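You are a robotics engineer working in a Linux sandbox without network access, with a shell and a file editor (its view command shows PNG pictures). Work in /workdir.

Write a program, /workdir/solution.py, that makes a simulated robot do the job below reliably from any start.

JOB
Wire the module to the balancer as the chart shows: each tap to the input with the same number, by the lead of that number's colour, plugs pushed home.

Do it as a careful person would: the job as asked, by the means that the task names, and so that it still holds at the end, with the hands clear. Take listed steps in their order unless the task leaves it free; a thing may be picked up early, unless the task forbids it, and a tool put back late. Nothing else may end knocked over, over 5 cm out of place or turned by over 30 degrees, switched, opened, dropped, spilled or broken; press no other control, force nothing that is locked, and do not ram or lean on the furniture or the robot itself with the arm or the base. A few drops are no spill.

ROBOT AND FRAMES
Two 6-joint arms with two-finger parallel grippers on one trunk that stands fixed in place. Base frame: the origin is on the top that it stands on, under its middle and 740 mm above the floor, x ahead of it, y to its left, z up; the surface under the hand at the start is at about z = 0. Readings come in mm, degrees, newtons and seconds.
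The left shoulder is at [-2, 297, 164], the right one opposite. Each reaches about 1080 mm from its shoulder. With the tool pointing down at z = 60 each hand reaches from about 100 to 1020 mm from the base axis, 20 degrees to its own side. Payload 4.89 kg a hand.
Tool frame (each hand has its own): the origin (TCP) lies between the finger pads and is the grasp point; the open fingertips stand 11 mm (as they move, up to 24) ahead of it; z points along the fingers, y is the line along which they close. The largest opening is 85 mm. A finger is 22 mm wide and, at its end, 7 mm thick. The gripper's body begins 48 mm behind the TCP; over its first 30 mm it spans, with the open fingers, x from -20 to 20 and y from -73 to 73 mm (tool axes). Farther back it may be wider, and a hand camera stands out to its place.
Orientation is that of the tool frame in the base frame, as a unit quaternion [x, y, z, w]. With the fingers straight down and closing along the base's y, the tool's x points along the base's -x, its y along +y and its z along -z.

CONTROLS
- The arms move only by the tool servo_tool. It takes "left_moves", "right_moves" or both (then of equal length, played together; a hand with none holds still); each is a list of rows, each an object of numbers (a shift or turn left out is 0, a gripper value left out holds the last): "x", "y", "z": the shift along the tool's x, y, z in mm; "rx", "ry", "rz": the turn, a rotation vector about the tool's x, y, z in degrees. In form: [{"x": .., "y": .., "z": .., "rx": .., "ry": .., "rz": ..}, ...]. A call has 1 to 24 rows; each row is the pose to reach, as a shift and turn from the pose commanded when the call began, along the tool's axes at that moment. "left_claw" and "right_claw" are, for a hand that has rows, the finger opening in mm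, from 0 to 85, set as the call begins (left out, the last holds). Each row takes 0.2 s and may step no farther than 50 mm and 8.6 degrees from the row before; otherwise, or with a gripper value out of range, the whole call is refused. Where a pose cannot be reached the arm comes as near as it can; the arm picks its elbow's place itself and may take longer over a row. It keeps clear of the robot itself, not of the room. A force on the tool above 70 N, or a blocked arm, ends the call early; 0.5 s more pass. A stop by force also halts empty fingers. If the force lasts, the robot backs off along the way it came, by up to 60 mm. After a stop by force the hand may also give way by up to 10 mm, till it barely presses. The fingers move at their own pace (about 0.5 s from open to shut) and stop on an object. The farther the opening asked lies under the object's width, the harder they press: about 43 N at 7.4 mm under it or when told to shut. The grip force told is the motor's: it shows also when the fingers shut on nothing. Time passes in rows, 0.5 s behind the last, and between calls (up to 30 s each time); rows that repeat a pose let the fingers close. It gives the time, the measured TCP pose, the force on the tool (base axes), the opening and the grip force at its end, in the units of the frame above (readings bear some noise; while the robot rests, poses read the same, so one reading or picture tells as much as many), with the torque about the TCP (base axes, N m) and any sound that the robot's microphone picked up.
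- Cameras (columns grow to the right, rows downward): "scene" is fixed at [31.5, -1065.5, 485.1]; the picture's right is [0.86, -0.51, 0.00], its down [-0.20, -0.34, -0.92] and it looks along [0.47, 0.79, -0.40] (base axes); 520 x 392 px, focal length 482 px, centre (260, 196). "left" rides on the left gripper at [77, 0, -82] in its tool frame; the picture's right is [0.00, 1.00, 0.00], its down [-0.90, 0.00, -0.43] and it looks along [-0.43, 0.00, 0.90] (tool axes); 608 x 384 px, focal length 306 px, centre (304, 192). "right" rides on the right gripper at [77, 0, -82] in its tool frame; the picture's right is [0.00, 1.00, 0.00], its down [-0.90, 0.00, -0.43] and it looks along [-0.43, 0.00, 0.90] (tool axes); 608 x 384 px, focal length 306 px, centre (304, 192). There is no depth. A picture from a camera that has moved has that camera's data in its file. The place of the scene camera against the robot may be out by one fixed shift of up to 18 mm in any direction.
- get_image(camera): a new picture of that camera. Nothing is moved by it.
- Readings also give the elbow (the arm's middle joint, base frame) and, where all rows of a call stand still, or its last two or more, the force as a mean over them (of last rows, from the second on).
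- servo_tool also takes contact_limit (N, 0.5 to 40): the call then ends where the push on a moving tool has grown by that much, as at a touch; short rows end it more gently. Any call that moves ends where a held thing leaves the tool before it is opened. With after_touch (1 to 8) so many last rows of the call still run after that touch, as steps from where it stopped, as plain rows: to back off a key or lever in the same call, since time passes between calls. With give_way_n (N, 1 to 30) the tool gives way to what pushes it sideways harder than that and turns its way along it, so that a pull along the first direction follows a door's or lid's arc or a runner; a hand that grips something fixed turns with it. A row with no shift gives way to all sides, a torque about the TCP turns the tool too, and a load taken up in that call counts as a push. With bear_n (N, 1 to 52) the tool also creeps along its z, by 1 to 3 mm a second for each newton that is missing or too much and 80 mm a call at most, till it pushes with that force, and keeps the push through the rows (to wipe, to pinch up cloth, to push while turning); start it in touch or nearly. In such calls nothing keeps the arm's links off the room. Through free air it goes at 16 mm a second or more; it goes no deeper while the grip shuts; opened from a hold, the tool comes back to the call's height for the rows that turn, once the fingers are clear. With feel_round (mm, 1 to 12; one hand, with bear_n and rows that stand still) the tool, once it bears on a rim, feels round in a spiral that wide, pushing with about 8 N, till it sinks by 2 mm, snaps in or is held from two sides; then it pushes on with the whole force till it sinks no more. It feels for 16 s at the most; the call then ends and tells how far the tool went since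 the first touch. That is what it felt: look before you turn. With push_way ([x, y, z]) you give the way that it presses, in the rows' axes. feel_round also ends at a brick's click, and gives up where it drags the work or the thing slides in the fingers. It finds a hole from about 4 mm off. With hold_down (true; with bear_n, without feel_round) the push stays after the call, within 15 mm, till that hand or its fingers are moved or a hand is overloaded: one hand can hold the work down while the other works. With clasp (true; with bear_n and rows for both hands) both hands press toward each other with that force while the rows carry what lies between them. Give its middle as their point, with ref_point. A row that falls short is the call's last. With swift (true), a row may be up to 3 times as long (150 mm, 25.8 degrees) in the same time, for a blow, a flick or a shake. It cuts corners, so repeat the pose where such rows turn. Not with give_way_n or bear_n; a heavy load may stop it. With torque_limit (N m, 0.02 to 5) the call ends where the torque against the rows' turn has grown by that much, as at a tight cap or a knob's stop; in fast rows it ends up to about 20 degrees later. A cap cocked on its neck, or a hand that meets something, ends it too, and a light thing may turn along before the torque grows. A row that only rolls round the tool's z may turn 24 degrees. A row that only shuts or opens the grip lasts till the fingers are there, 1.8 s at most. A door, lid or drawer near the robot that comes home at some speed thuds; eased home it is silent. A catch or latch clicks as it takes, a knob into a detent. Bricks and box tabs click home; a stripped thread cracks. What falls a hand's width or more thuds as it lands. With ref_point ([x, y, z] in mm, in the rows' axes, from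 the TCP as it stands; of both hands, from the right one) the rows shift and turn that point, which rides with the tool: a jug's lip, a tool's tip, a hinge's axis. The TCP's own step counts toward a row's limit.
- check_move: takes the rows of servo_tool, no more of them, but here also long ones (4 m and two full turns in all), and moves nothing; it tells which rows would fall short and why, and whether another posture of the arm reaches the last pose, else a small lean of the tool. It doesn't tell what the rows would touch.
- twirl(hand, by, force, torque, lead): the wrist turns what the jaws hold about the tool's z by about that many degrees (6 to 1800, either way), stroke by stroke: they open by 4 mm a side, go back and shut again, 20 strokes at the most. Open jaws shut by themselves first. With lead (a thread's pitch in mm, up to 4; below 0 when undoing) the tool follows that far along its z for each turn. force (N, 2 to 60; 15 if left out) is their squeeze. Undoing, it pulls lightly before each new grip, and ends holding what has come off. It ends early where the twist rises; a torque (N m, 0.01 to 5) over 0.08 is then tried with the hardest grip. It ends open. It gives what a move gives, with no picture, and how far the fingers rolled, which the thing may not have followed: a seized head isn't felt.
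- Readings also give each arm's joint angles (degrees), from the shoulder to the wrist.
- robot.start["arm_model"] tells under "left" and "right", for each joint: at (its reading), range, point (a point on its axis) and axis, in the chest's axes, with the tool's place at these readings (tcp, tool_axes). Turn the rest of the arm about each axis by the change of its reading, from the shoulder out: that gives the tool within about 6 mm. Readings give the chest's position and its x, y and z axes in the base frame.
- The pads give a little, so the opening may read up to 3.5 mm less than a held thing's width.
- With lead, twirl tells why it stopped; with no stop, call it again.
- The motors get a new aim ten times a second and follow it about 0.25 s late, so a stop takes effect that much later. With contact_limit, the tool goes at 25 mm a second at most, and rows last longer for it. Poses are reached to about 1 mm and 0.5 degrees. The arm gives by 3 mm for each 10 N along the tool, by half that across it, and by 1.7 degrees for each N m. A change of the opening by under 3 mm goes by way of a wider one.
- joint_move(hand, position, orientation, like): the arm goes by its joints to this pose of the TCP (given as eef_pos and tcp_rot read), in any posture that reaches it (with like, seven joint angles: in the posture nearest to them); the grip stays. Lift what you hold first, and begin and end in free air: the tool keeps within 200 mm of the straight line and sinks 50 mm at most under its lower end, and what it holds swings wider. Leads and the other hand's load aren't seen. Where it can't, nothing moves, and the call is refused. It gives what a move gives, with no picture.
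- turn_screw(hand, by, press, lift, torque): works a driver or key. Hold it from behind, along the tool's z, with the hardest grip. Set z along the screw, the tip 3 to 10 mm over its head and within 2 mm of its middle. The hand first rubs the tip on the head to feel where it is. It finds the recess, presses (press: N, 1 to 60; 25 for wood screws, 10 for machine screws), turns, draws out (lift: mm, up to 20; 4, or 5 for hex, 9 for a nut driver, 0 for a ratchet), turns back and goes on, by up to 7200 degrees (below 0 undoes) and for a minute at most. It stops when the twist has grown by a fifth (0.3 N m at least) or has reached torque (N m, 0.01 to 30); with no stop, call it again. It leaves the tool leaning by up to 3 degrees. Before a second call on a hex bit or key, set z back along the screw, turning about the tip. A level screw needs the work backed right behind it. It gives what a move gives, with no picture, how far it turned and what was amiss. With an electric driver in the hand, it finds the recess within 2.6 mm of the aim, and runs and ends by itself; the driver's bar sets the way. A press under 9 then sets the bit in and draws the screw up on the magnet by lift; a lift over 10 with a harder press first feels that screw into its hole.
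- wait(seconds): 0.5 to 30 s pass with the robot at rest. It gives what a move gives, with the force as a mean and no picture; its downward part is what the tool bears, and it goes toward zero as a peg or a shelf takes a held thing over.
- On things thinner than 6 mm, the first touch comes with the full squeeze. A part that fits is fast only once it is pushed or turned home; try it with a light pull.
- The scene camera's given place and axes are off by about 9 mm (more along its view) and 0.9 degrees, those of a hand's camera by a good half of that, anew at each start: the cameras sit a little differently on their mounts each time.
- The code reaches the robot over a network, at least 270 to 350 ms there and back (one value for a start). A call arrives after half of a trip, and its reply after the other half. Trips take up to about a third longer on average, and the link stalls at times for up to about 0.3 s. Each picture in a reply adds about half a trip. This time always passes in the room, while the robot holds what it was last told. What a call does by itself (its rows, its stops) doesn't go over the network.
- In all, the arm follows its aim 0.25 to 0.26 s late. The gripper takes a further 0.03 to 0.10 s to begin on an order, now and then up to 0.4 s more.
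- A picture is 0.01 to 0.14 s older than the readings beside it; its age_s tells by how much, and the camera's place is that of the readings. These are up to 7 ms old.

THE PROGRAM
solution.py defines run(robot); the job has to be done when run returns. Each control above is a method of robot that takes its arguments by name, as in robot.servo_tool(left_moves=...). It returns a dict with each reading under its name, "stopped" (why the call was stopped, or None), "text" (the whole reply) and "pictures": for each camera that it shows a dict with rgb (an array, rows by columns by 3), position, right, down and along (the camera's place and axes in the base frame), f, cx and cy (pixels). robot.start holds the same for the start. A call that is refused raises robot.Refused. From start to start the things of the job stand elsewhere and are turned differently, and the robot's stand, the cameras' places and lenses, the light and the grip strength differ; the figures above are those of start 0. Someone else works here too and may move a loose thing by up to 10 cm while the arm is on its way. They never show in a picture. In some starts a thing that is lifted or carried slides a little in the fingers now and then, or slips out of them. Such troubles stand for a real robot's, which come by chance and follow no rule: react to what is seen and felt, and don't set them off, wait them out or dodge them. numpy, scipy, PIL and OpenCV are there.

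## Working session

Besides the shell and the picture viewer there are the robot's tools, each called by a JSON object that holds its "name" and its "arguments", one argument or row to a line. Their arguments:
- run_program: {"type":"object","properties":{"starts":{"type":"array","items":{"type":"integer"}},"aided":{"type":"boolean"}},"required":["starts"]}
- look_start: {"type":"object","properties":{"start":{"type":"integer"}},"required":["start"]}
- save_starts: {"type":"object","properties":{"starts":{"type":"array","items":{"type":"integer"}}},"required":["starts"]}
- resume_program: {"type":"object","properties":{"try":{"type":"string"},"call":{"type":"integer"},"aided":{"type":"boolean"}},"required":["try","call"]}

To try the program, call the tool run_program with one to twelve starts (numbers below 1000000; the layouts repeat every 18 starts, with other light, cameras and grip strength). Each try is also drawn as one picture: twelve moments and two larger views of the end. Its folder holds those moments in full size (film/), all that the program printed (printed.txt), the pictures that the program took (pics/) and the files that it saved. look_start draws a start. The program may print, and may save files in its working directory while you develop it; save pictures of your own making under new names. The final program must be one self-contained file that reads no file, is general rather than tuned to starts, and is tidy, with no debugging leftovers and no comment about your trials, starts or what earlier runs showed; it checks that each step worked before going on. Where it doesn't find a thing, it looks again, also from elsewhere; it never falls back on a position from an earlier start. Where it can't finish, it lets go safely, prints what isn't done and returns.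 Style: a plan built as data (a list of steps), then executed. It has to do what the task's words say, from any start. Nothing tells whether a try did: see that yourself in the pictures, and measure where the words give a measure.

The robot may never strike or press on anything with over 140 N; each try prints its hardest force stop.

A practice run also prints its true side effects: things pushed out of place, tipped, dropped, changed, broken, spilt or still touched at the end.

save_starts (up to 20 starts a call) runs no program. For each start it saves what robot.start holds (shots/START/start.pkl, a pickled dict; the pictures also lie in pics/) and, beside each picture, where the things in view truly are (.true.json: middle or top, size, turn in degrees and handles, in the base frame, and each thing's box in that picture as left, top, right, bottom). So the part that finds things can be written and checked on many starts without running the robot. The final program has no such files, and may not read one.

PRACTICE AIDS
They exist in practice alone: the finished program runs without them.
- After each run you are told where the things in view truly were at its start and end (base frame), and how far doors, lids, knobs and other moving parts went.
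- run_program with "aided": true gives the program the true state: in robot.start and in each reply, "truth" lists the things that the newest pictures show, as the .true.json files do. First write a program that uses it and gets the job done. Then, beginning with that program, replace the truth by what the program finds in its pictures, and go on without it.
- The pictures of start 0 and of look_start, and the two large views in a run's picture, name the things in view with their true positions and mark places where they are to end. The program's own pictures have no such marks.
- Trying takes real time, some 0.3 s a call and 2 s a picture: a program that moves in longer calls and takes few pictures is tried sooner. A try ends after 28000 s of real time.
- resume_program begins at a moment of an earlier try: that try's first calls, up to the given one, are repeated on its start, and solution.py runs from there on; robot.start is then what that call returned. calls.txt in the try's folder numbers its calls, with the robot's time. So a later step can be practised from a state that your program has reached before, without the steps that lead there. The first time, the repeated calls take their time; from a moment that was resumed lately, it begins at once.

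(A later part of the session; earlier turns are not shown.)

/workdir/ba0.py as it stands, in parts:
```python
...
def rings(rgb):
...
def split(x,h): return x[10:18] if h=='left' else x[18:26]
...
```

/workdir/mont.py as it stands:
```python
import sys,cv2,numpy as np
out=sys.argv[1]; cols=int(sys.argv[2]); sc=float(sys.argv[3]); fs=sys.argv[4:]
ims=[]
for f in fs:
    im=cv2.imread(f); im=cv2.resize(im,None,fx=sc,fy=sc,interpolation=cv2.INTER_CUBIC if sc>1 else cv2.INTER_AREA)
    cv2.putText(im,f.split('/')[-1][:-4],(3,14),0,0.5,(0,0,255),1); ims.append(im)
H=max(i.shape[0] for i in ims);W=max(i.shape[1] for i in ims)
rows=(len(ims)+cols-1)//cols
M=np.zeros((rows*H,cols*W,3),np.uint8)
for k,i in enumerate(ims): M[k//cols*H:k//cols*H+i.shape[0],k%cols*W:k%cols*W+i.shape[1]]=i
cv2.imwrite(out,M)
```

```bash
cd /workdir
cat > kin0.py <<'EOF'
import numpy as np, pickle
from scipy.spatial.transform import Rotation as Rot
def ik(side,p,R):
    # side=+1 left, -1 right; mirrored into the right arm's frame
    M=np.diag([1,-side,1.]); p=M@p; a=M@R[:,2]; x=M@R[:,0]
    w=p-242*a-[60,-420,164]
    q1=np.arctan2(w[1],w[0])-np.arcsin(134/np.hypot(*w[:2]))
    r=np.array([np.cos(q1),np.sin(q1),0]); l=np.array([-r[1],r[0],0])
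    n=np.cross(a,l); n/=np.linalg.norm(n)
    u=w-100*n; rr,h=u@r,u[2]; d=np.hypot(rr,h)
    q4=np.arccos((d*d-425**2-392**2)/(2*425*392))
    q2=np.arctan2(rr,h)-np.arctan2(392*np.sin(q4),425+392*np.cos(q4))
    q5=q2+q4+np.arctan2(n[2],n@r)
    q6=np.arccos(a@l)
    q7=np.arctan2(np.cross(-n,x)@a,-n@x)
    return np.degrees([q1,q2,q4,q5,q6,q7])
S=pickle.load(open('calib0.pkl','rb'))
for s in S:
    print(s['h'],np.round(ik(1 if s['h']=='left' else -1,np.array(s['pos']),Rot.from_quat(s['rot']).as_matrix())-np.delete(s['q'],2),1))
EOF
python3 kin0.py
```

```text
right [0.  0.  0.  0.  0.1 0.1]
right [ 0.   0.  -0.   0.1 -0.  -0. ]
right [ 0.  -0.   0.   0.   0.1  0.1]
right [-0.  -0.   0.   0.1  0.1 -0. ]
right [ 0.  -0.   0.1  0.1 -0.   0. ]
right [-0.   0.1  0.  -0.  -0.   0. ]
right [-0.  -0.   0.1  0.1  0.1 -0. ]
right [-0.  -0.1 -0.  -0.   0.  -0.1]
left [ 0.   0.  -0.1 -0.   0.  -0.1]
left [-0.   0.   0.   0.  -0.   0.1]
left [ 0.  -0.  -0.   0.   0.1  0. ]
left [-0.  -0.  -0.  -0.  -0.   0.1]
left [-0.1 -0.1  0.2  0.1  0.   0.1]
left [-0.  -0.   0.1  0.1  0.   0. ]
left [ 0. -0.  0. -0.  0. -0.]
left [-0.   0.  -0.2 -0.1 -0.   0.1]
```

```bash
cd /workdir; cat > exp_base.py <<'EOF'
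import numpy as np, pickle, json, time, os
from scipy.spatial.transform import Rotation as Rot
D=Rot.from_quat([0,1,0,0])
def rz(a): return Rot.from_euler('z',a,degrees=True)
def ry(a): return Rot.from_euler('y',a,degrees=True)
def rx(a): return Rot.from_euler('x',a,degrees=True)
class X:
    def __init__(s,robot):
        s.robot=robot; s.r=robot.start if 'left_eef_pos' in robot.start else robot.wait(seconds=.5); s.cmd={h:s.pose(h) for h in ('left','right')}; s.shots=[]
    def pose(s,h): return np.array(s.r[h+'_eef_pos']),Rot.from_quat(s.r[h+'_tcp_rot'])
    def go(s,h,p=None,R=None,claw=None,step=40,hold=0,tag='',**k):
        p0,R0=s.cmd[h]; p=p0 if p is None else np.array(p,float); R=R0 if R is None else R
        d=R0.inv().apply(p-p0); rv=(R0.inv()*R).as_rotvec(degrees=True)
        n=int(max(1,np.ceil(np.linalg.norm(d)/step),np.ceil(np.linalg.norm(rv)/8.4)))
        rows=[dict(zip(['x','y','z','rx','ry','rz'],map(float,np.r_[d,rv]*min(1,(i+1)/n)))) for i in range(n+hold)]
        if claw is not None: k[h+'_claw']=claw
        r=s.robot.servo_tool(**{h+'_moves':rows},**k); s.r=r
        s.cmd[h]=(p,R); m,Rm=s.pose(h)
        extra=[l for l in r['text'].split('\n') if not l.startswith(('t:','left','right','chest','stops so','hardest','stopped'))]
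        print(f"{r['t']:.1f}",tag,h[0],np.round(m,1),'e',np.round(m-p,1),round(np.degrees((Rm*R.inv()).magnitude()),1),'F',r[h+'_wrist_force'],'w',r[h+'_grip_width'],r[h+'_grip_force'],r['stopped'] or '',extra or '')
        if r['stopped'] or 'short' in r['text'] or 'bear_n' in k: s.cmd[h]=(m,Rm)
        return r
    def fix(s,h,p,R=None):
        m,Rm=s.pose(h); c,Rc=s.cmd[h]
        return s.go(h,c+np.array(p)-m,Rc if R is None else R*Rm.inv()*Rc,tag='fix')
    def pic(s,h):
        r=s.robot.get_image(camera=h)
        s.shots.append(dict(h=h,pic=r['pictures'][h],r={k:v for k,v in s.r.items() if k!='pictures'},truth=r.get('truth')))
        pickle.dump(s.shots,open('shots.pkl','wb'))
def sock(box,i):
    x,y,z,a={'m':(447.4,-187.9,100.3,-0.059),'b':(276.1,-198.8,54.9,0.001)}[box]
    return np.array([x-np.sin(a)*31*(4.5-i),y+np.cos(a)*31*(4.5-i),z])
EOF
cat exp_base.py > solution.py; cat >> solution.py <<'EOF'
def run(robot):
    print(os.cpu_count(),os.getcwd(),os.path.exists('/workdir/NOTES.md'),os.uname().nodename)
    x=X(robot); h='right'
    x.go('left',[400,200,300],D)
    x.go(h,[370,-400,60],D,claw=0); x.go(h,hold=2); x.fix(h,[370,-400,60]); x.fix(h,[370,-400,60])
    x.go(h,[370,-400,30]); x.go(h,[370,-400,15],step=2,contact_limit=4,tag='touch closed')
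    x.go(h,[370,-400,30],claw=30); x.go(h,[370,-400,15],step=2,contact_limit=4,tag='touch 30')
    x.go(h,[480,-459,120]); x.go(h,[480,-459,85]); x.fix(h,[480,-459,85]); x.pic(h)
    x.go(h,x.cmd[h][0]-[0,0,24],tag='down')
    x.go(h,claw=0,tag='close'); x.pic(h)
    for i in range(3): x.go(h,x.cmd[h][0]+[0,0,3],tag='pull')
    x.go(h,[480,-459,170]); x.pic(h)
    s=sock('m',5); top=s+[0,0,56]
    x.go(h,top+[0,-60,25]); x.go(h,top+[0,0,8]); x.fix(h,top+[0,0,6]); x.pic(h)
    x.go('left',[400,-60,190],rz(-90)*ry(-35)*D); x.pic('left')
    for i in range(14):
        r=x.go(h,x.cmd[h][0]-[0,0,2.5],tag='ins')
        if r[h+'_wrist_force'][2]>30: break
    x.pic('left'); x.pic(h)
    for i in range(12):
        r=x.go(h,x.cmd[h][0]+[0,0,2.5],tag='out')
EOF
hostname
```

```text
bash: hostname: command not found
```

{"name": "run_program", "arguments": {
  "starts": [0]
}}

```text
start 0: the program ran to its end; ended at 64 s after 55 calls; force stops 0; side effects: tap lead yellow a is still touched; picture: runs/007_start0/film.png
truly, at the start (base frame, mm): black lead middle [334.0, 79.0, 18.0]; black plug middle [503.0, 103.0, 31.0], turned 148.0 degrees; brown lead middle [420.0, 208.0, 4.0]; brown plug middle [539.0, 188.0, 9.0], turned -52.0 degrees; brown plug middle [284.0, 283.0, 7.0], turned -123.0 degrees; red lead middle [399.0, 62.0, 18.0]; red plug middle [532.0, 24.0, 14.0], turned 133.0 degrees; red plug middle [260.0, 17.0, 31.0], turned 90.0 degrees; orange lead middle [432.0, 62.0, 18.0]; orange plug middle [531.0, 49.0, 8.0], turned -34.0 degrees; orange plug middle [260.0, 59.0, 31.0], turned 90.0 degrees; yellow lead middle [348.0, -516.0, 15.0]; yellow plug middle [480.0, -459.0, 31.0], turned 90.0 degrees; yellow plug middle [204.0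, -484.0, 8.0], turned -16.0 degrees; green lead middle [520.0, -397.0, 21.0]; green plug middle [650.0, -441.0, 7.0], turned -64.0 degrees
truly, at the end (base frame, mm): black lead middle [334.0, 79.0, 18.0]; black plug middle [214.0, 115.0, 7.0], turned -129.0 degrees; brown lead middle [420.0, 208.0, 4.0]; brown plug middle [284.0, 283.0, 7.0], turned -123.0 degrees; red lead middle [399.0, 62.0, 18.0]; red plug middle [260.0, 17.0, 31.0], turned 90.0 degrees; orange lead middle [432.0, 62.0, 18.0]; orange plug middle [260.0, 59.0, 31.0], turned 90.0 degrees; yellow lead middle [337.0, -308.0, 56.0]; yellow plug middle [446.0, -204.0, 128.0], turned 90.0 degrees; yellow plug middle [219.0, -429.0, 7.0], turned -134.0 degrees; green lead middle [520.0, -397.0, 21.0]; green plug middle [650.0, -441.0, 7.0], turned -64.0 degrees; green plug middle [401.0, -360.0, 7.0], turned -138.0 degrees; blue lead middle [452.0, -612.0, 5.0]; blue plug middle [604.0, -621.0, 7.0], turned 117.0 degrees
-0.1] w 12.5 42.8  
34.6  l [400.7 -61.5 190.8] e [ 0.7 -1.5  0.8] 0.3 F [-0.3, -0.2, -0.3] w 85.2 0.0  
36.1 ins r [ 446.9 -203.9  159.8] e [ 0.1 -0.1  0.3] 0.0 F [0.2, 0.0, -0.1] w 12.5 42.8  
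37.2 ins r [ 446.7 -203.7  157.3] e [-0.1  0.1  0.3] 0.0 F [0.2, 0.4, -0.9] w 12.5 42.5  
38.2 ins r [ 447.1 -203.8  155.3] e [0.3 0.  0.8] 0.1 F [0.3, 1.1, 0.7] w 12.5 43.0  
39.4 ins r [ 446.7 -204.7  153.2] e [-0.1 -0.9  1.2] 0.1 F [1.2, 0.7, 1.0] w 12.5 42.4  
40.4 ins r [ 445.9 -204.1  150. ] e [-0.9 -0.3  0.5] 0.4 F [-1.8, -1.7, 0.9] w 12.5 42.6  
41.5 ins r [ 446.  -204.   148.6] e [-0.8 -0.2  1.6] 0.4 F [-2.4, -1.9, 2.7] w 12.5 42.7  
42.6 ins r [ 446.  -204.1  145.6] e [-0.8 -0.3  1.1] 0.5 F [-4.0, -1.0, 3.4] w 12.5 42.7  
43.7 ins r [ 446.1 -204.2  143. ] e [-0.7 -0.4  1. ] 0.5 F [-4.4, -1.1, 2.0] w 12.5 42.7  
44.7 ins r [ 446.1 -204.   141.9] e [-0.7 -0.2  2.4] 0.5 F [-5.9, -1.6, 6.4] w 12.5 42.8  
45.7 ins r [ 445.8 -204.5  140.8] e [-1.  -0.7  3.8] 0.5 F [-5.0, -1.1, 9.2] w 12.5 42.5  
46.8 ins r [ 446.1 -204.4  138.3] e [-0.7 -0.6  3.8] 0.5 F [-5.2, -2.1, 8.0] w 12.5 43.2  
47.8 ins r [ 446.1 -204.2  136.5] e [-0.7 -0.4  4.5] 0.5 F [-5.4, -2.4, 10.5] w 12.5 42.5  ['heard: snap']
48.8 ins r [ 445.9 -204.1  136.5] e [-0.9 -0.3  7. ] 0.3 F [-5.1, -3.2, 17.0] w 12.5 43.0  
49.9 ins r [ 445.8 -204.2  136.5] e [-1.  -0.4  9.5] 0.2 F [-5.1, -1.4, 21.2] w 12.5 43.1  
51.9 out r [ 445.9 -204.1  136.5] e [-0.9 -0.3  7. ] 0.3 F [-4.6, -2.8, 15.7] w 12.5 43.3  
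53.0 out r [ 446.  -204.1  136.5] e [-0.8 -0.3  4.5] 0.4 F [-6.4, -2.7, 11.9] w 12.5 42.8  
54.0 out r [ 446.  -204.2  136.5] e [-0.8 -0.4  2. ] 0.4 F [-4.7, -1.9, 6.9] w 12.5 43.1  
55.0 out r [ 446.  -204.2  136.5] e [-0.8 -0.4 -0.5] 0.4 F [-2.4, -0.9, -1.3] w 12.5 42.6  
56.1 out r [ 446.  -204.2  137. ] e [-0.8 -0.4 -2.5] 0.4 F [-3.4, -1.5, -7.4] w 12.5 42.5  
57.1 out r [ 446.  -204.2  139.9] e [-0.8 -0.4 -2.1] 0.3 F [-1.5, -2.4, -8.4] w 12.5 42.9  
58.1 out r [ 445.6 -204.3  144.3] e [-1.2 -0.5 -0.2] 0.1 F [-1.6, -0.5, -2.8] w 12.5 42.8  
59.1 out r [ 445.9 -204.   146.4] e [-0.9 -0.2 -0.6] 0.4 F [-1.8, -3.4, -2.6] w 12.5 42.8  
60.2 out r [ 445.9 -203.9  149.2] e [-0.9 -0.1 -0.3] 0.4 F [-2.9, -3.0, -0.5] w 12.5 42.9  ['heard: pop']
61.3 out r [ 446.  -203.9  152.6] e [-0.8 -0.1  0.6] 0.1 F [-0.7, -0.2, 0.8] w 12.5 42.9  
62.4 out r [ 446.2 -203.4  155. ] e [-0.6  0.4  0.5] 0.0 F [1.1, 0.6, -1.1] w 12.5 42.5  
63.5 out r [ 446.9 -204.1  157.7] e [ 0.1 -0.3  0.7] 0.1 F [0.1, -0.6, 0.2] w 12.5 42.8
```

```bash
cd /workdir; R=$(ls -d runs/* | tail -1); cut -c1-220 $R/printed.txt | head -42;  python3 mont.py v/a.png 3 1.0 $(ls $R/pics/*.png | grep -v 000_ )
```

```text
2 /workdir/runs/007_start0 True vm
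2.2  l [398.9 198.8 300.6] e [-1.1 -1.2  0.6] 0.3 F [0.4, 0.1, -0.4] w 85.2 0.1  
4.7  r [ 370.4 -400.3   60.6] e [ 0.4 -0.3  0.6] 0.2 F [0.7, -0.3, 0.5] w 0.0 31.0  
6.2  r [ 370.3 -400.1   60.3] e [ 0.3 -0.1  0.3] 0.3 F [-0.7, 0.1, 0.0] w 0.0 30.4  
7.2 fix r [ 370.3 -400.1   60.3] e [ 0.6 -0.2  0.6] 0.3 F [0.2, -0.2, -0.6] w 0.0 31.0  
8.3 fix r [ 369.  -400.6   59.8] e [-0.4 -0.8  0.4] 0.3 F [-0.5, -0.5, 0.2] w 0.0 30.6  
9.3  r [ 369.3 -400.7   31.2] e [-0.7 -0.7  1.2] 0.2 F [-0.1, 1.0, 0.2] w 0.0 30.9  
11.2 touch closed r [ 370.1 -400.    23.9] e [0.1 0.  8.9] 0.2 F [0.5, -0.6, -0.4] w 0.0 30.7 stopped in row 5 (right hand): the force on the tool changed by as much as was asked; the commanded pose now lies on the row's
12.3  r [ 369.9 -399.9   30. ] e [-0.1  0.1  0. ] 0.1 F [0.0, -0.2, 0.1] w 29.9 0.2  
14.2 touch 30 r [ 370.1 -400.3   23.5] e [ 0.1 -0.3  8.5] 0.0 F [0.9, 0.3, 0.8] w 29.9 0.1 stopped in row 6 (right hand): the force on the tool changed by as much as was asked; the commanded pose now lies on the row's li
16.0  r [ 481.4 -460.6  121. ] e [ 1.4 -1.6  1. ] 0.2 F [0.3, 0.1, -0.3] w 29.9 0.1  
17.0  r [ 479.8 -460.6   85.7] e [-0.2 -1.6  0.7] 0.0 F [0.2, 1.0, 0.1] w 29.9 0.0  
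18.1 fix r [ 480.2 -458.1   84.7] e [ 0.  -0.7  0.4] 0.1 F [-0.1, 0.3, -0.4] w 29.9 0.0  
19.6 down r [ 480.1 -458.2   60.4] e [-0.1 -0.8  0.1] 0.0 F [0.2, -0.3, -0.1] w 29.9 0.0  
20.9 close r [ 480.2 -458.3   60.6] e [ 0.  -0.9  0.3] 0.0 F [0.4, 0.2, 0.1] w 12.5 42.9  
22.5 pull r [ 480.3 -458.    63.5] e [ 0.1 -0.6  0.2] 0.1 F [-0.5, -0.5, -0.1] w 12.5 43.2  
23.6 pull r [ 479.7 -458.2   66.8] e [-0.5 -0.8  0.5] 0.3 F [0.8, -2.3, 0.4] w 12.5 42.5  
24.6 pull r [ 479.8 -457.7   68.7] e [-0.4 -0.3 -0.6] 0.4 F [1.1, -3.4, -1.2] w 12.5 43.6  
26.1  r [ 477.3 -457.7  169.6] e [-2.7  1.3 -0.4] 0.0 F [0.2, 0.6, -0.5] w 12.5 43.1  
28.5  r [ 445.8 -263.3  181.9] e [-0.7  0.1  0.6] 0.2 F [-0.1, -0.1, -0.6] w 12.5 42.6  
29.7  r [ 446.2 -202.9  164.6] e [-0.3  0.5  0.3] 0.1 F [-0.5, -0.1, 0.1] w 12.5 42.5  
30.7 fix r [ 447.3 -203.7  162.6] e [0.5 0.1 0.6] 0.0 F [0.4, 0.0, -0.1] w 12.5 42.8  
34.6  l [400.7 -61.5 190.8] e [ 0.7 -1.5  0.8] 0.3 F [-0.3, -0.2, -0.3] w 85.2 0.0  
36.1 ins r [ 446.9 -203.9  159.8] e [ 0.1 -0.1  0.3] 0.0 F [0.2, 0.0, -0.1] w 12.5 42.8  
37.2 ins r [ 446.7 -203.7  157.3] e [-0.1  0.1  0.3] 0.0 F [0.2, 0.4, -0.9] w 12.5 42.5  
38.2 ins r [ 447.1 -203.8  155.3] e [0.3 0.  0.8] 0.1 F [0.3, 1.1, 0.7] w 12.5 43.0  
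39.4 ins r [ 446.7 -204.7  153.2] e [-0.1 -0.9  1.2] 0.1 F [1.2, 0.7, 1.0] w 12.5 42.4  
40.4 ins r [ 445.9 -204.1  150. ] e [-0.9 -0.3  0.5] 0.4 F [-1.8, -1.7, 0.9] w 12.5 42.6  
41.5 ins r [ 446.  -204.   148.6] e [-0.8 -0.2  1.6] 0.4 F [-2.4, -1.9, 2.7] w 12.5 42.7  
42.6 ins r [ 446.  -204.1  145.6] e [-0.8 -0.3  1.1] 0.5 F [-4.0, -1.0, 3.4] w 12.5 42.7  
43.7 ins r [ 446.1 -204.2  143. ] e [-0.7 -0.4  1. ] 0.5 F [-4.4, -1.1, 2.0] w 12.5 42.7  
44.7 ins r [ 446.1 -204.   141.9] e [-0.7 -0.2  2.4] 0.5 F [-5.9, -1.6, 6.4] w 12.5 42.8  
45.7 ins r [ 445.8 -204.5  140.8] e [-1.  -0.7  3.8] 0.5 F [-5.0, -1.1, 9.2] w 12.5 42.5  
46.8 ins r [ 446.1 -204.4  138.3] e [-0.7 -0.6  3.8] 0.5 F [-5.2, -2.1, 8.0] w 12.5 43.2  
47.8 ins r [ 446.1 -204.2  136.5] e [-0.7 -0.4  4.5] 0.5 F [-5.4, -2.4, 10.5] w 12.5 42.5  ['heard: snap']
48.8 ins r [ 445.9 -204.1  136.5] e [-0.9 -0.3  7. ] 0.3 F [-5.1, -3.2, 17.0] w 12.5 43.0  
49.9 ins r [ 445.8 -204.2  136.5] e [-1.  -0.4  9.5] 0.2 F [-5.1, -1.4, 21.2] w 12.5 43.1  
51.9 out r [ 445.9 -204.1  136.5] e [-0.9 -0.3  7. ] 0.3 F [-4.6, -2.8, 15.7] w 12.5 43.3  
53.0 out r [ 446.  -204.1  136.5] e [-0.8 -0.3  4.5] 0.4 F [-6.4, -2.7, 11.9] w 12.5 42.8  
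54.0 out r [ 446.  -204.2  136.5] e [-0.8 -0.4  2. ] 0.4 F [-4.7, -1.9, 6.9] w 12.5 43.1  
55.0 out r [ 446.  -204.2  136.5] e [-0.8 -0.4 -0.5] 0.4 F [-2.4, -0.9, -1.3] w 12.5 42.6  
56.1 out r [ 446.  -204.2  137. ] e [-0.8 -0.4 -2.5] 0.4 F [-3.4, -1.5, -7.4] w 12.5 42.5  
```

View /workdir/v/a.png

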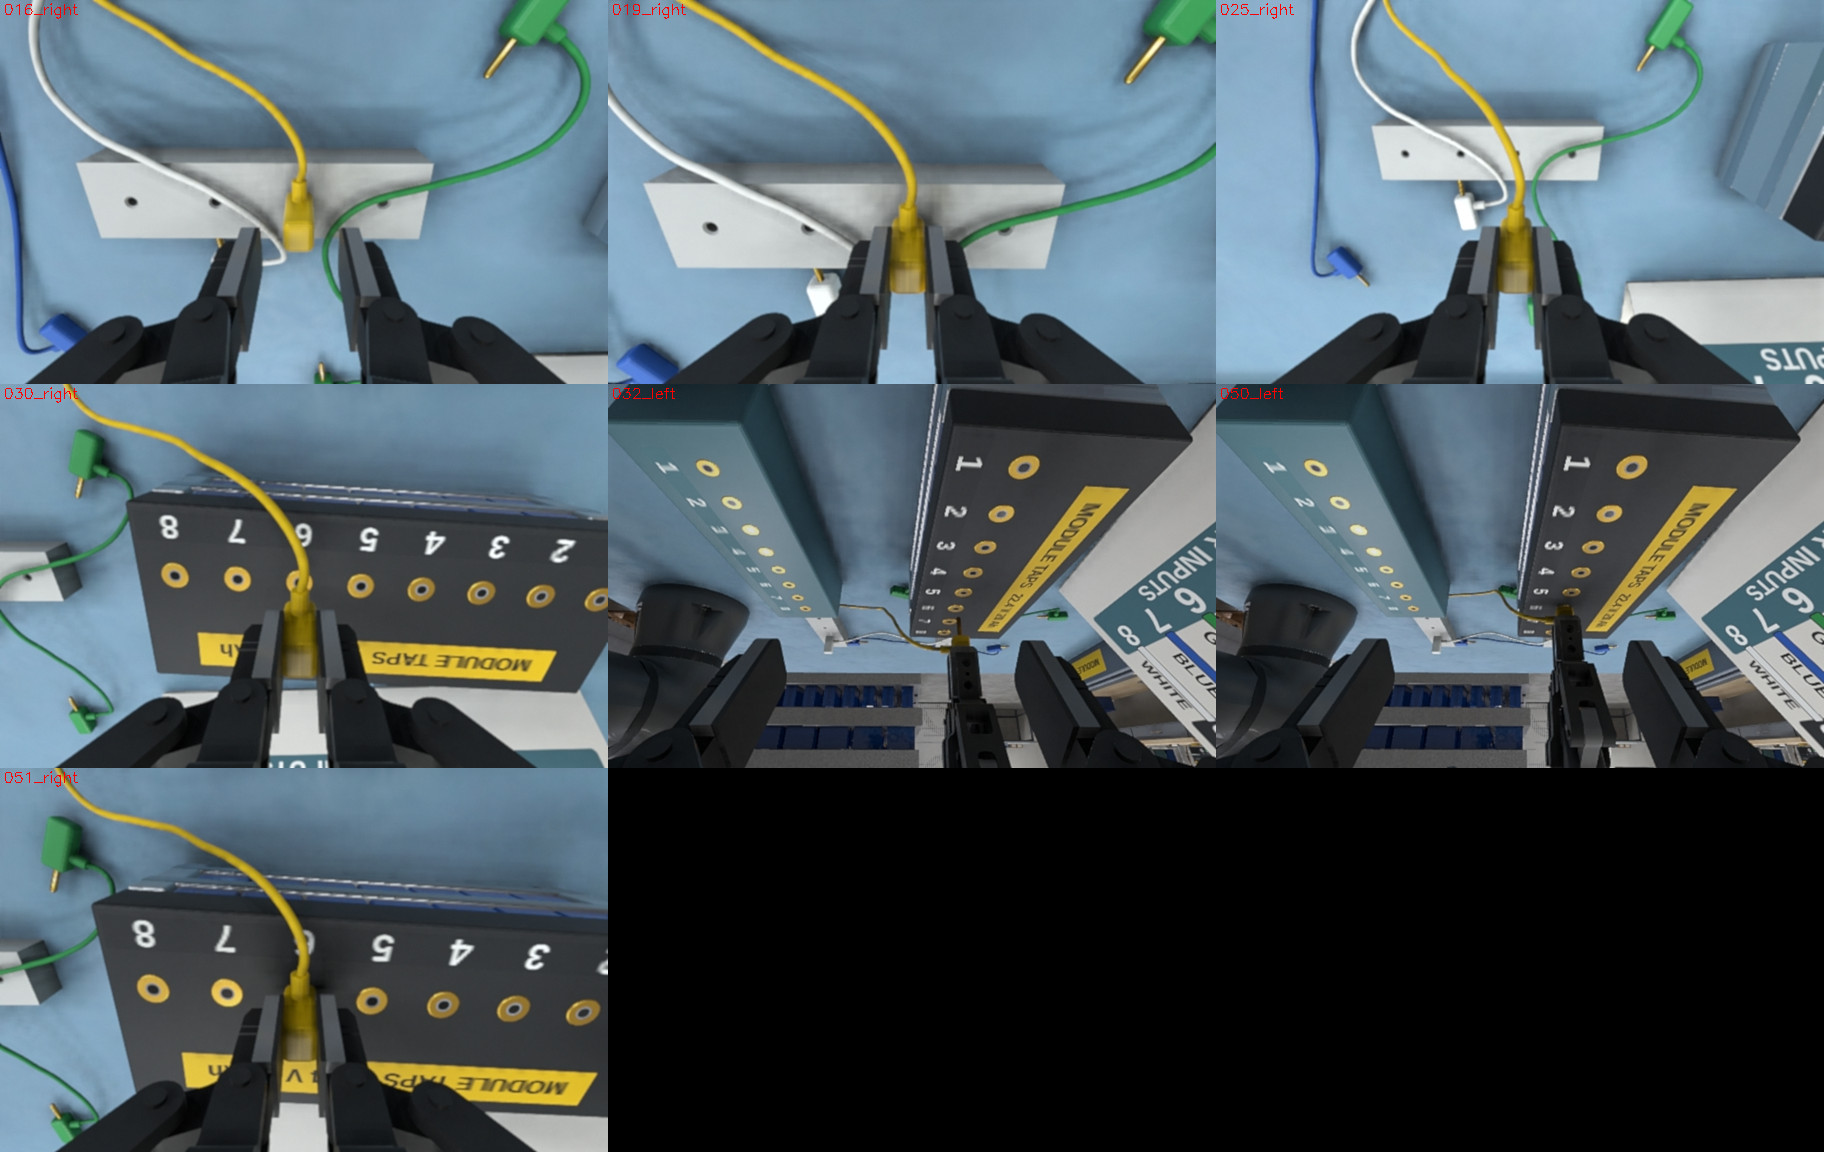

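```bash
cd /workdir
cat exp_base.py > solution.py; cat >> solution.py <<'EOF'
def frame(z,x):
    z=np.array(z,float);x=np.array(x,float); return Rot.from_matrix(np.c_[x,np.cross(z,x),z])
def run(robot):
    x=X(robot); h='right'; g='left'
    x.go('left',[400,100,300],D,claw=40)
    u=rz(-48).apply([1,0,0]); c=np.array([401,-360,6.5]); R=frame([0,0,-1],-u)
    p=c+20*u; p[2]=25.3
    x.go(h,p+[0,0,60],R,claw=20); x.pic(h); x.go(h,p+[0,0,12]); x.go(h,p); x.pic(h)
    x.go(h,claw=0,tag='close'); x.pic(h)
    x.go(h,p+[0,0,110]); x.pic(h)
    k=2**-.5; zg=np.array([0,k,-k]); u=np.array([0,-k,-k]); Rg=frame(zg,-u)
    pin=np.array([370,-380,150.])
    x.go(h,pin-18.8*zg,Rg); x.pic(h)
    pin=x.pose(h)[0]+18.8*zg
    tip=pin-u*(45-18)
    Rr=frame(u,[-1,0,0])
    x.go(g,tip-u*(24+110),Rr); x.pic(g)
    x.go(g,tip-u*(24+50),Rr); x.pic(g); x.pic(h); x.pic('scene')
    x.go(g,tip-u*(24+15),Rr); x.go(g,tip-u*24,Rr); x.pic(g); x.pic(h)
    x.go(g,claw=0,tag='close'); x.pic(h); x.pic('scene')
    x.go(h,claw=30,tag='open'); x.pic(h)
    x.go(h,x.cmd[h][0]-zg*45); x.pic(h); x.pic(g)
    x.go(h,[400,-500,280],D)
    s=sock('m',6); top=s+[0,0,56+8-2]
    x.go(g,[380,-300,200],D)
    x.go(g,top+[0,0,10]); x.go(g,top); x.pic(g)
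    r=x.go(g,top-[0,0,38],step=4,contact_limit=22,tag='ins')
    print(r['text'])
    x.go(g,claw=22); x.go(g,top+[0,0,30]); x.pic(g)
EOF
```

```text
(no output)
```

{"name": "run_program", "arguments": {
  "starts": [0]
}}

```text
start 0: the program ran to its end; ended at 45 s after 39 calls; force stops 0; side effects: none; picture: runs/008_start0/film.png
truly, at the start (base frame, mm): black lead middle [334.0, 79.0, 18.0]; black plug middle [503.0, 103.0, 31.0], turned 148.0 degrees; brown lead middle [420.0, 208.0, 4.0]; brown plug middle [539.0, 188.0, 9.0], turned -52.0 degrees; brown plug middle [284.0, 283.0, 7.0], turned -123.0 degrees; red lead middle [399.0, 62.0, 18.0]; red plug middle [532.0, 24.0, 14.0], turned 133.0 degrees; red plug middle [260.0, 17.0, 31.0], turned 90.0 degrees; orange lead middle [432.0, 62.0, 18.0]; orange plug middle [531.0, 49.0, 8.0], turned -34.0 degrees; orange plug middle [260.0, 59.0, 31.0], turned 90.0 degrees; yellow lead middle [348.0, -516.0, 15.0]; yellow plug middle [480.0, -459.0, 31.0], turned 90.0 degrees; yellow plug middle [204.0, -484.0, 8.0], turned -16.0 degrees; green lead middle [520.0, -397.0, 21.0]; green plug middle [650.0, -441.0, 7.0], turned -64.0 degrees
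truly, at the end (base frame, mm): black lead middle [334.0, 79.0, 18.0]; brown lead middle [420.0, 208.0, 4.0]; red lead middle [399.0, 62.0, 18.0]; orange lead middle [432.0, 62.0, 18.0]; yellow lead middle [348.0, -516.0, 15.0]; yellow plug middle [480.0, -459.0, 31.0], turned 90.0 degrees; yellow plug middle [204.0, -484.0, 8.0], turned -16.0 degrees; green lead middle [512.0, -343.0, 61.0]; green plug middle [607.0, -430.0, 7.0], turned 71.0 degrees; green plug middle [444.0, -235.0, 107.0], turned 90.0 degrees; blue lead middle [452.0, -612.0, 5.0]; blue plug middle [604.0, -621.0, 7.0], turned 117.0 degrees; blue plug middle [295.0, -588.0, 7.0], turned -98.0 degrees; white lead middle [414.0, -523.0, 18.0]; white plug middle [530.0, -504.0, 7.0], turned 99.0 degrees; white plug middle [260.0, -501.0, 31.0], turned 90.0 degrees
 [ 414.7 -375.5  138.1] e [ 0.3 -0.6  2.8] 0.2 F [-0.4, -0.5, 0.1] w 3.9 38.6  
13.5  r [ 370.7 -392.8  164.4] e [0.7 0.5 1.1] 0.4 F [-0.3, -1.0, -1.0] w 3.9 38.0  
16.9  l [ 369.8 -267.3  265.6] e [-0.9 -1.6  0.6] 0.4 F [0.3, 0.3, 0.0] w 40.0 0.1  
18.8  l [ 369.5 -310.   223. ] e [-1.2 -1.9  0.5] 0.2 F [-0.4, -0.6, 0.1] w 40.0 0.0  
21.3  l [ 369.5 -334.1  198.7] e [-1.2 -1.3  0.9] 0.2 F [-0.1, 0.0, 0.3] w 40.0 0.0  
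22.4  l [ 370.2 -345.1  187.9] e [-0.5 -1.7  0.7] 0.2 F [0.4, -0.2, -0.4] w 40.0 0.0  
25.0 close l [ 370.1 -344.   188. ] e [-0.6 -0.6  0.8] 0.4 F [-1.3, 2.4, 0.3] w 13.4 43.2  
27.3 open r [ 369.5 -393.3  163.5] e [-0.5 -0.   0.2] 0.3 F [0.3, -0.1, 0.5] w 30.0 0.1  
29.1  r [ 370.  -425.2  196.5] e [ 0.  -0.1  1.4] 0.1 F [0.2, 0.7, -0.5] w 30.0 0.1  
33.3  r [ 399.2 -500.5  279.4] e [-0.8 -0.5 -0.6] 0.3 F [0.1, -0.2, -0.3] w 30.0 0.0  
35.4  l [ 379.8 -300.7  200.9] e [-0.2 -0.7  0.9] 0.1 F [-0.5, -0.2, 0.3] w 12.8 42.5  
36.9  l [ 444.7 -233.6  172.7] e [0.  0.7 0.4] 0.3 F [-0.1, -0.1, 0.7] w 12.8 42.5  
38.0  l [ 443.7 -234.6  163. ] e [-1.  -0.3  0.7] 0.2 F [-0.5, -0.2, 0.0] w 12.8 42.5  
41.6 ins l [ 443.7 -235.4  137.4] e [-1.  -1.1 13.1] 0.7 F [-3.2, -0.5, 2.4] w 12.8 42.8 stopped in row 10 (left hand): the force on the tool changed by as much as was asked; the commanded pose now lies on the row's line, as far along as the tool got ['heard: snap']
t: 41.6
left_eef_pos: [443.7, -235.4, 137.4]
left_tcp_rot: [0.0, 1.0, -0.003, -0.005]
left_wrist_force: [-3.2, -0.5, 2.4]
left_ft_torque: [-0.07, 0.09, 0.0]
left_grip_width: 12.8
left_grip_force: 42.8
left_joint angles: [49.3, 39.8, 0.0, 66.6, 106.2, 89.4, 49.3]
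left_elbow: [231.3, 209.1, 490.0]
right_eef_pos: [399.2, -500.3, 279.4]
right_tcp_rot: [0.002, 1.0, -0.002, -0.002]
right_wrist_force: [-0.8, -0.5, 0.2]
right_ft_torque: [0.0, -0.03, -0.01]
right_grip_width: 30.0
right_grip_force: 0.0
right_joint angles: [-35.7, -23.3, 0.0, 118.1, 94.8, 90.2, -35.6]
right_elbow: [-71.8, -316.1, 554.3]
left joints allow a turn about the tool's z of: [220.0, -120.0]
chest position: [0.0, 0.0, 163.9]
chest axes: [[1.0, 0.0, 0.0], [0.0, 1.0, 0.0], [0.0, 0.0, 1.0]]
heard: snap
stopped in row 10 (left hand): the force on the tool changed by as much as was asked; the commanded pose now lies on the row's line, as far along as the tool got
43.2  l [ 443.7 -235.4  137.3] e [ 0.   0.  -0.1] 0.0 F [-1.5, 0.6, 0.1] w 21.5 0.1  
44.5  l [ 444.7 -235.1  191.3] e [ 0.  -0.8 -1. ] 0.7 F [0.5, 0.8, 0.0] w 21.5 0.0
```

```bash
cd /workdir; R=$(ls -d runs/* | tail -1); python3 mont.py v/a.png 4 0.8 $(ls $R/pics/*.png | grep -v 000_ )
```

```text
(no output)
```

View /workdir/v/a.png

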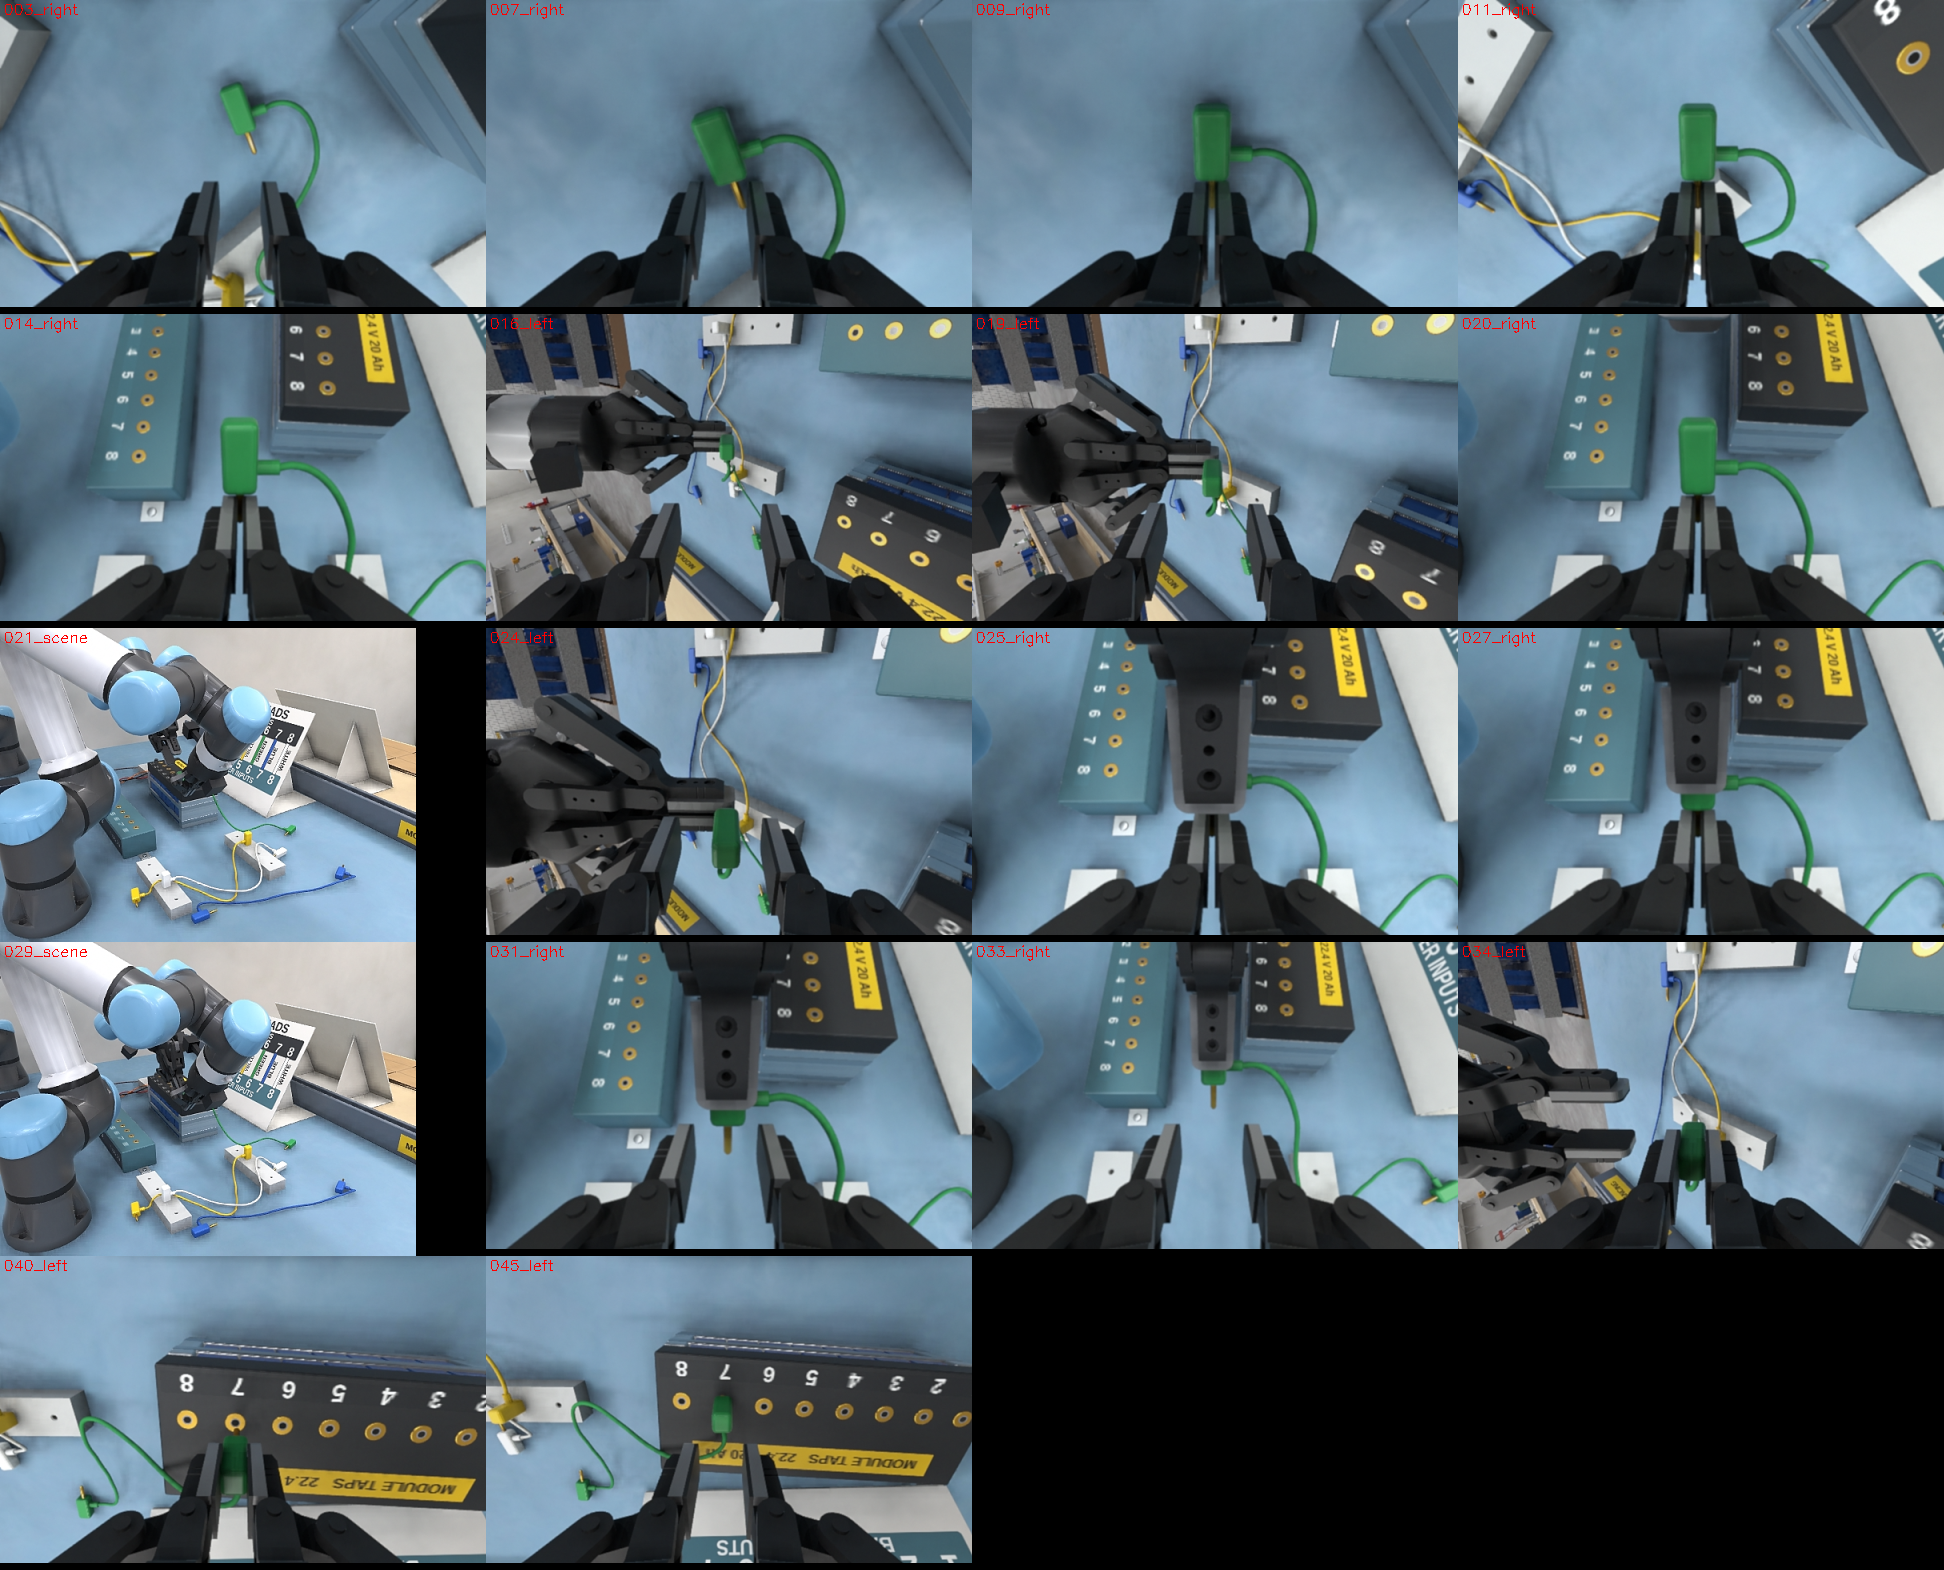

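```bash
cd /workdir
cat > rect.py <<'EOF'
import json,cv2,numpy as np
from scipy.spatial.transform import Rotation as Rot
D=Rot.from_quat([0,1,0,0])
c=np.array([-2.33,-3.07,-8.63,-0.0039,0.0004,0.003])
out=[]
for f,p,R,ax in (('085',[421.9,199.7,250.5],D,0),('089',[419.6,201.3,251.2],Rot.from_euler('z',90,degrees=True)*D,1),('091',[420.5,199.1,250.4],Rot.from_euler('z',90,degrees=True)*D,1)):
    j=json.load(open(f'runs/006_start0/pics/{f}_right.json')); im=cv2.imread(f'runs/006_start0/pics/{f}_right.png')
    k=3
    a,z=np.meshgrid(np.arange(-80*k,120*k)/k,np.arange(-170*k,40*k)/k)
    P=np.zeros(a.shape+(3,)); P[...,ax]=a; P[...,2]=z
    X=(R.apply(P.reshape(-1,3))+p-j['position'])@np.array([j['right'],j['down'],j['along']]).T
    X=Rot.from_rotvec(c[3:]).apply(X)+c[:3]
    uv=(X[:,:2]/X[:,2:]*j['f']+[303.5,191.5]).reshape(a.shape+(2,)).astype(np.float32)
    o=cv2.remap(im,uv,None,cv2.INTER_CUBIC); o=(255*(o/255.)**.6).astype(np.uint8)
    for v in range(-80,120,20): cv2.line(o,((v+80)*k,0),((v+80)*k,999),(0,0,255),1); cv2.putText(o,str(v),((v+80)*k,12),0,.4,(255,0,0))
    for v in range(-160,40,20): cv2.line(o,(0,(v+170)*k),(999,(v+170)*k),(0,0,255),1); cv2.putText(o,str(v),(0,(v+170)*k),0,.4,(255,0,0))
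    out.append(o)
cv2.imwrite('v/a.png',np.hstack(out))
EOF
python3 rect.py
```

```text
(no output)
```

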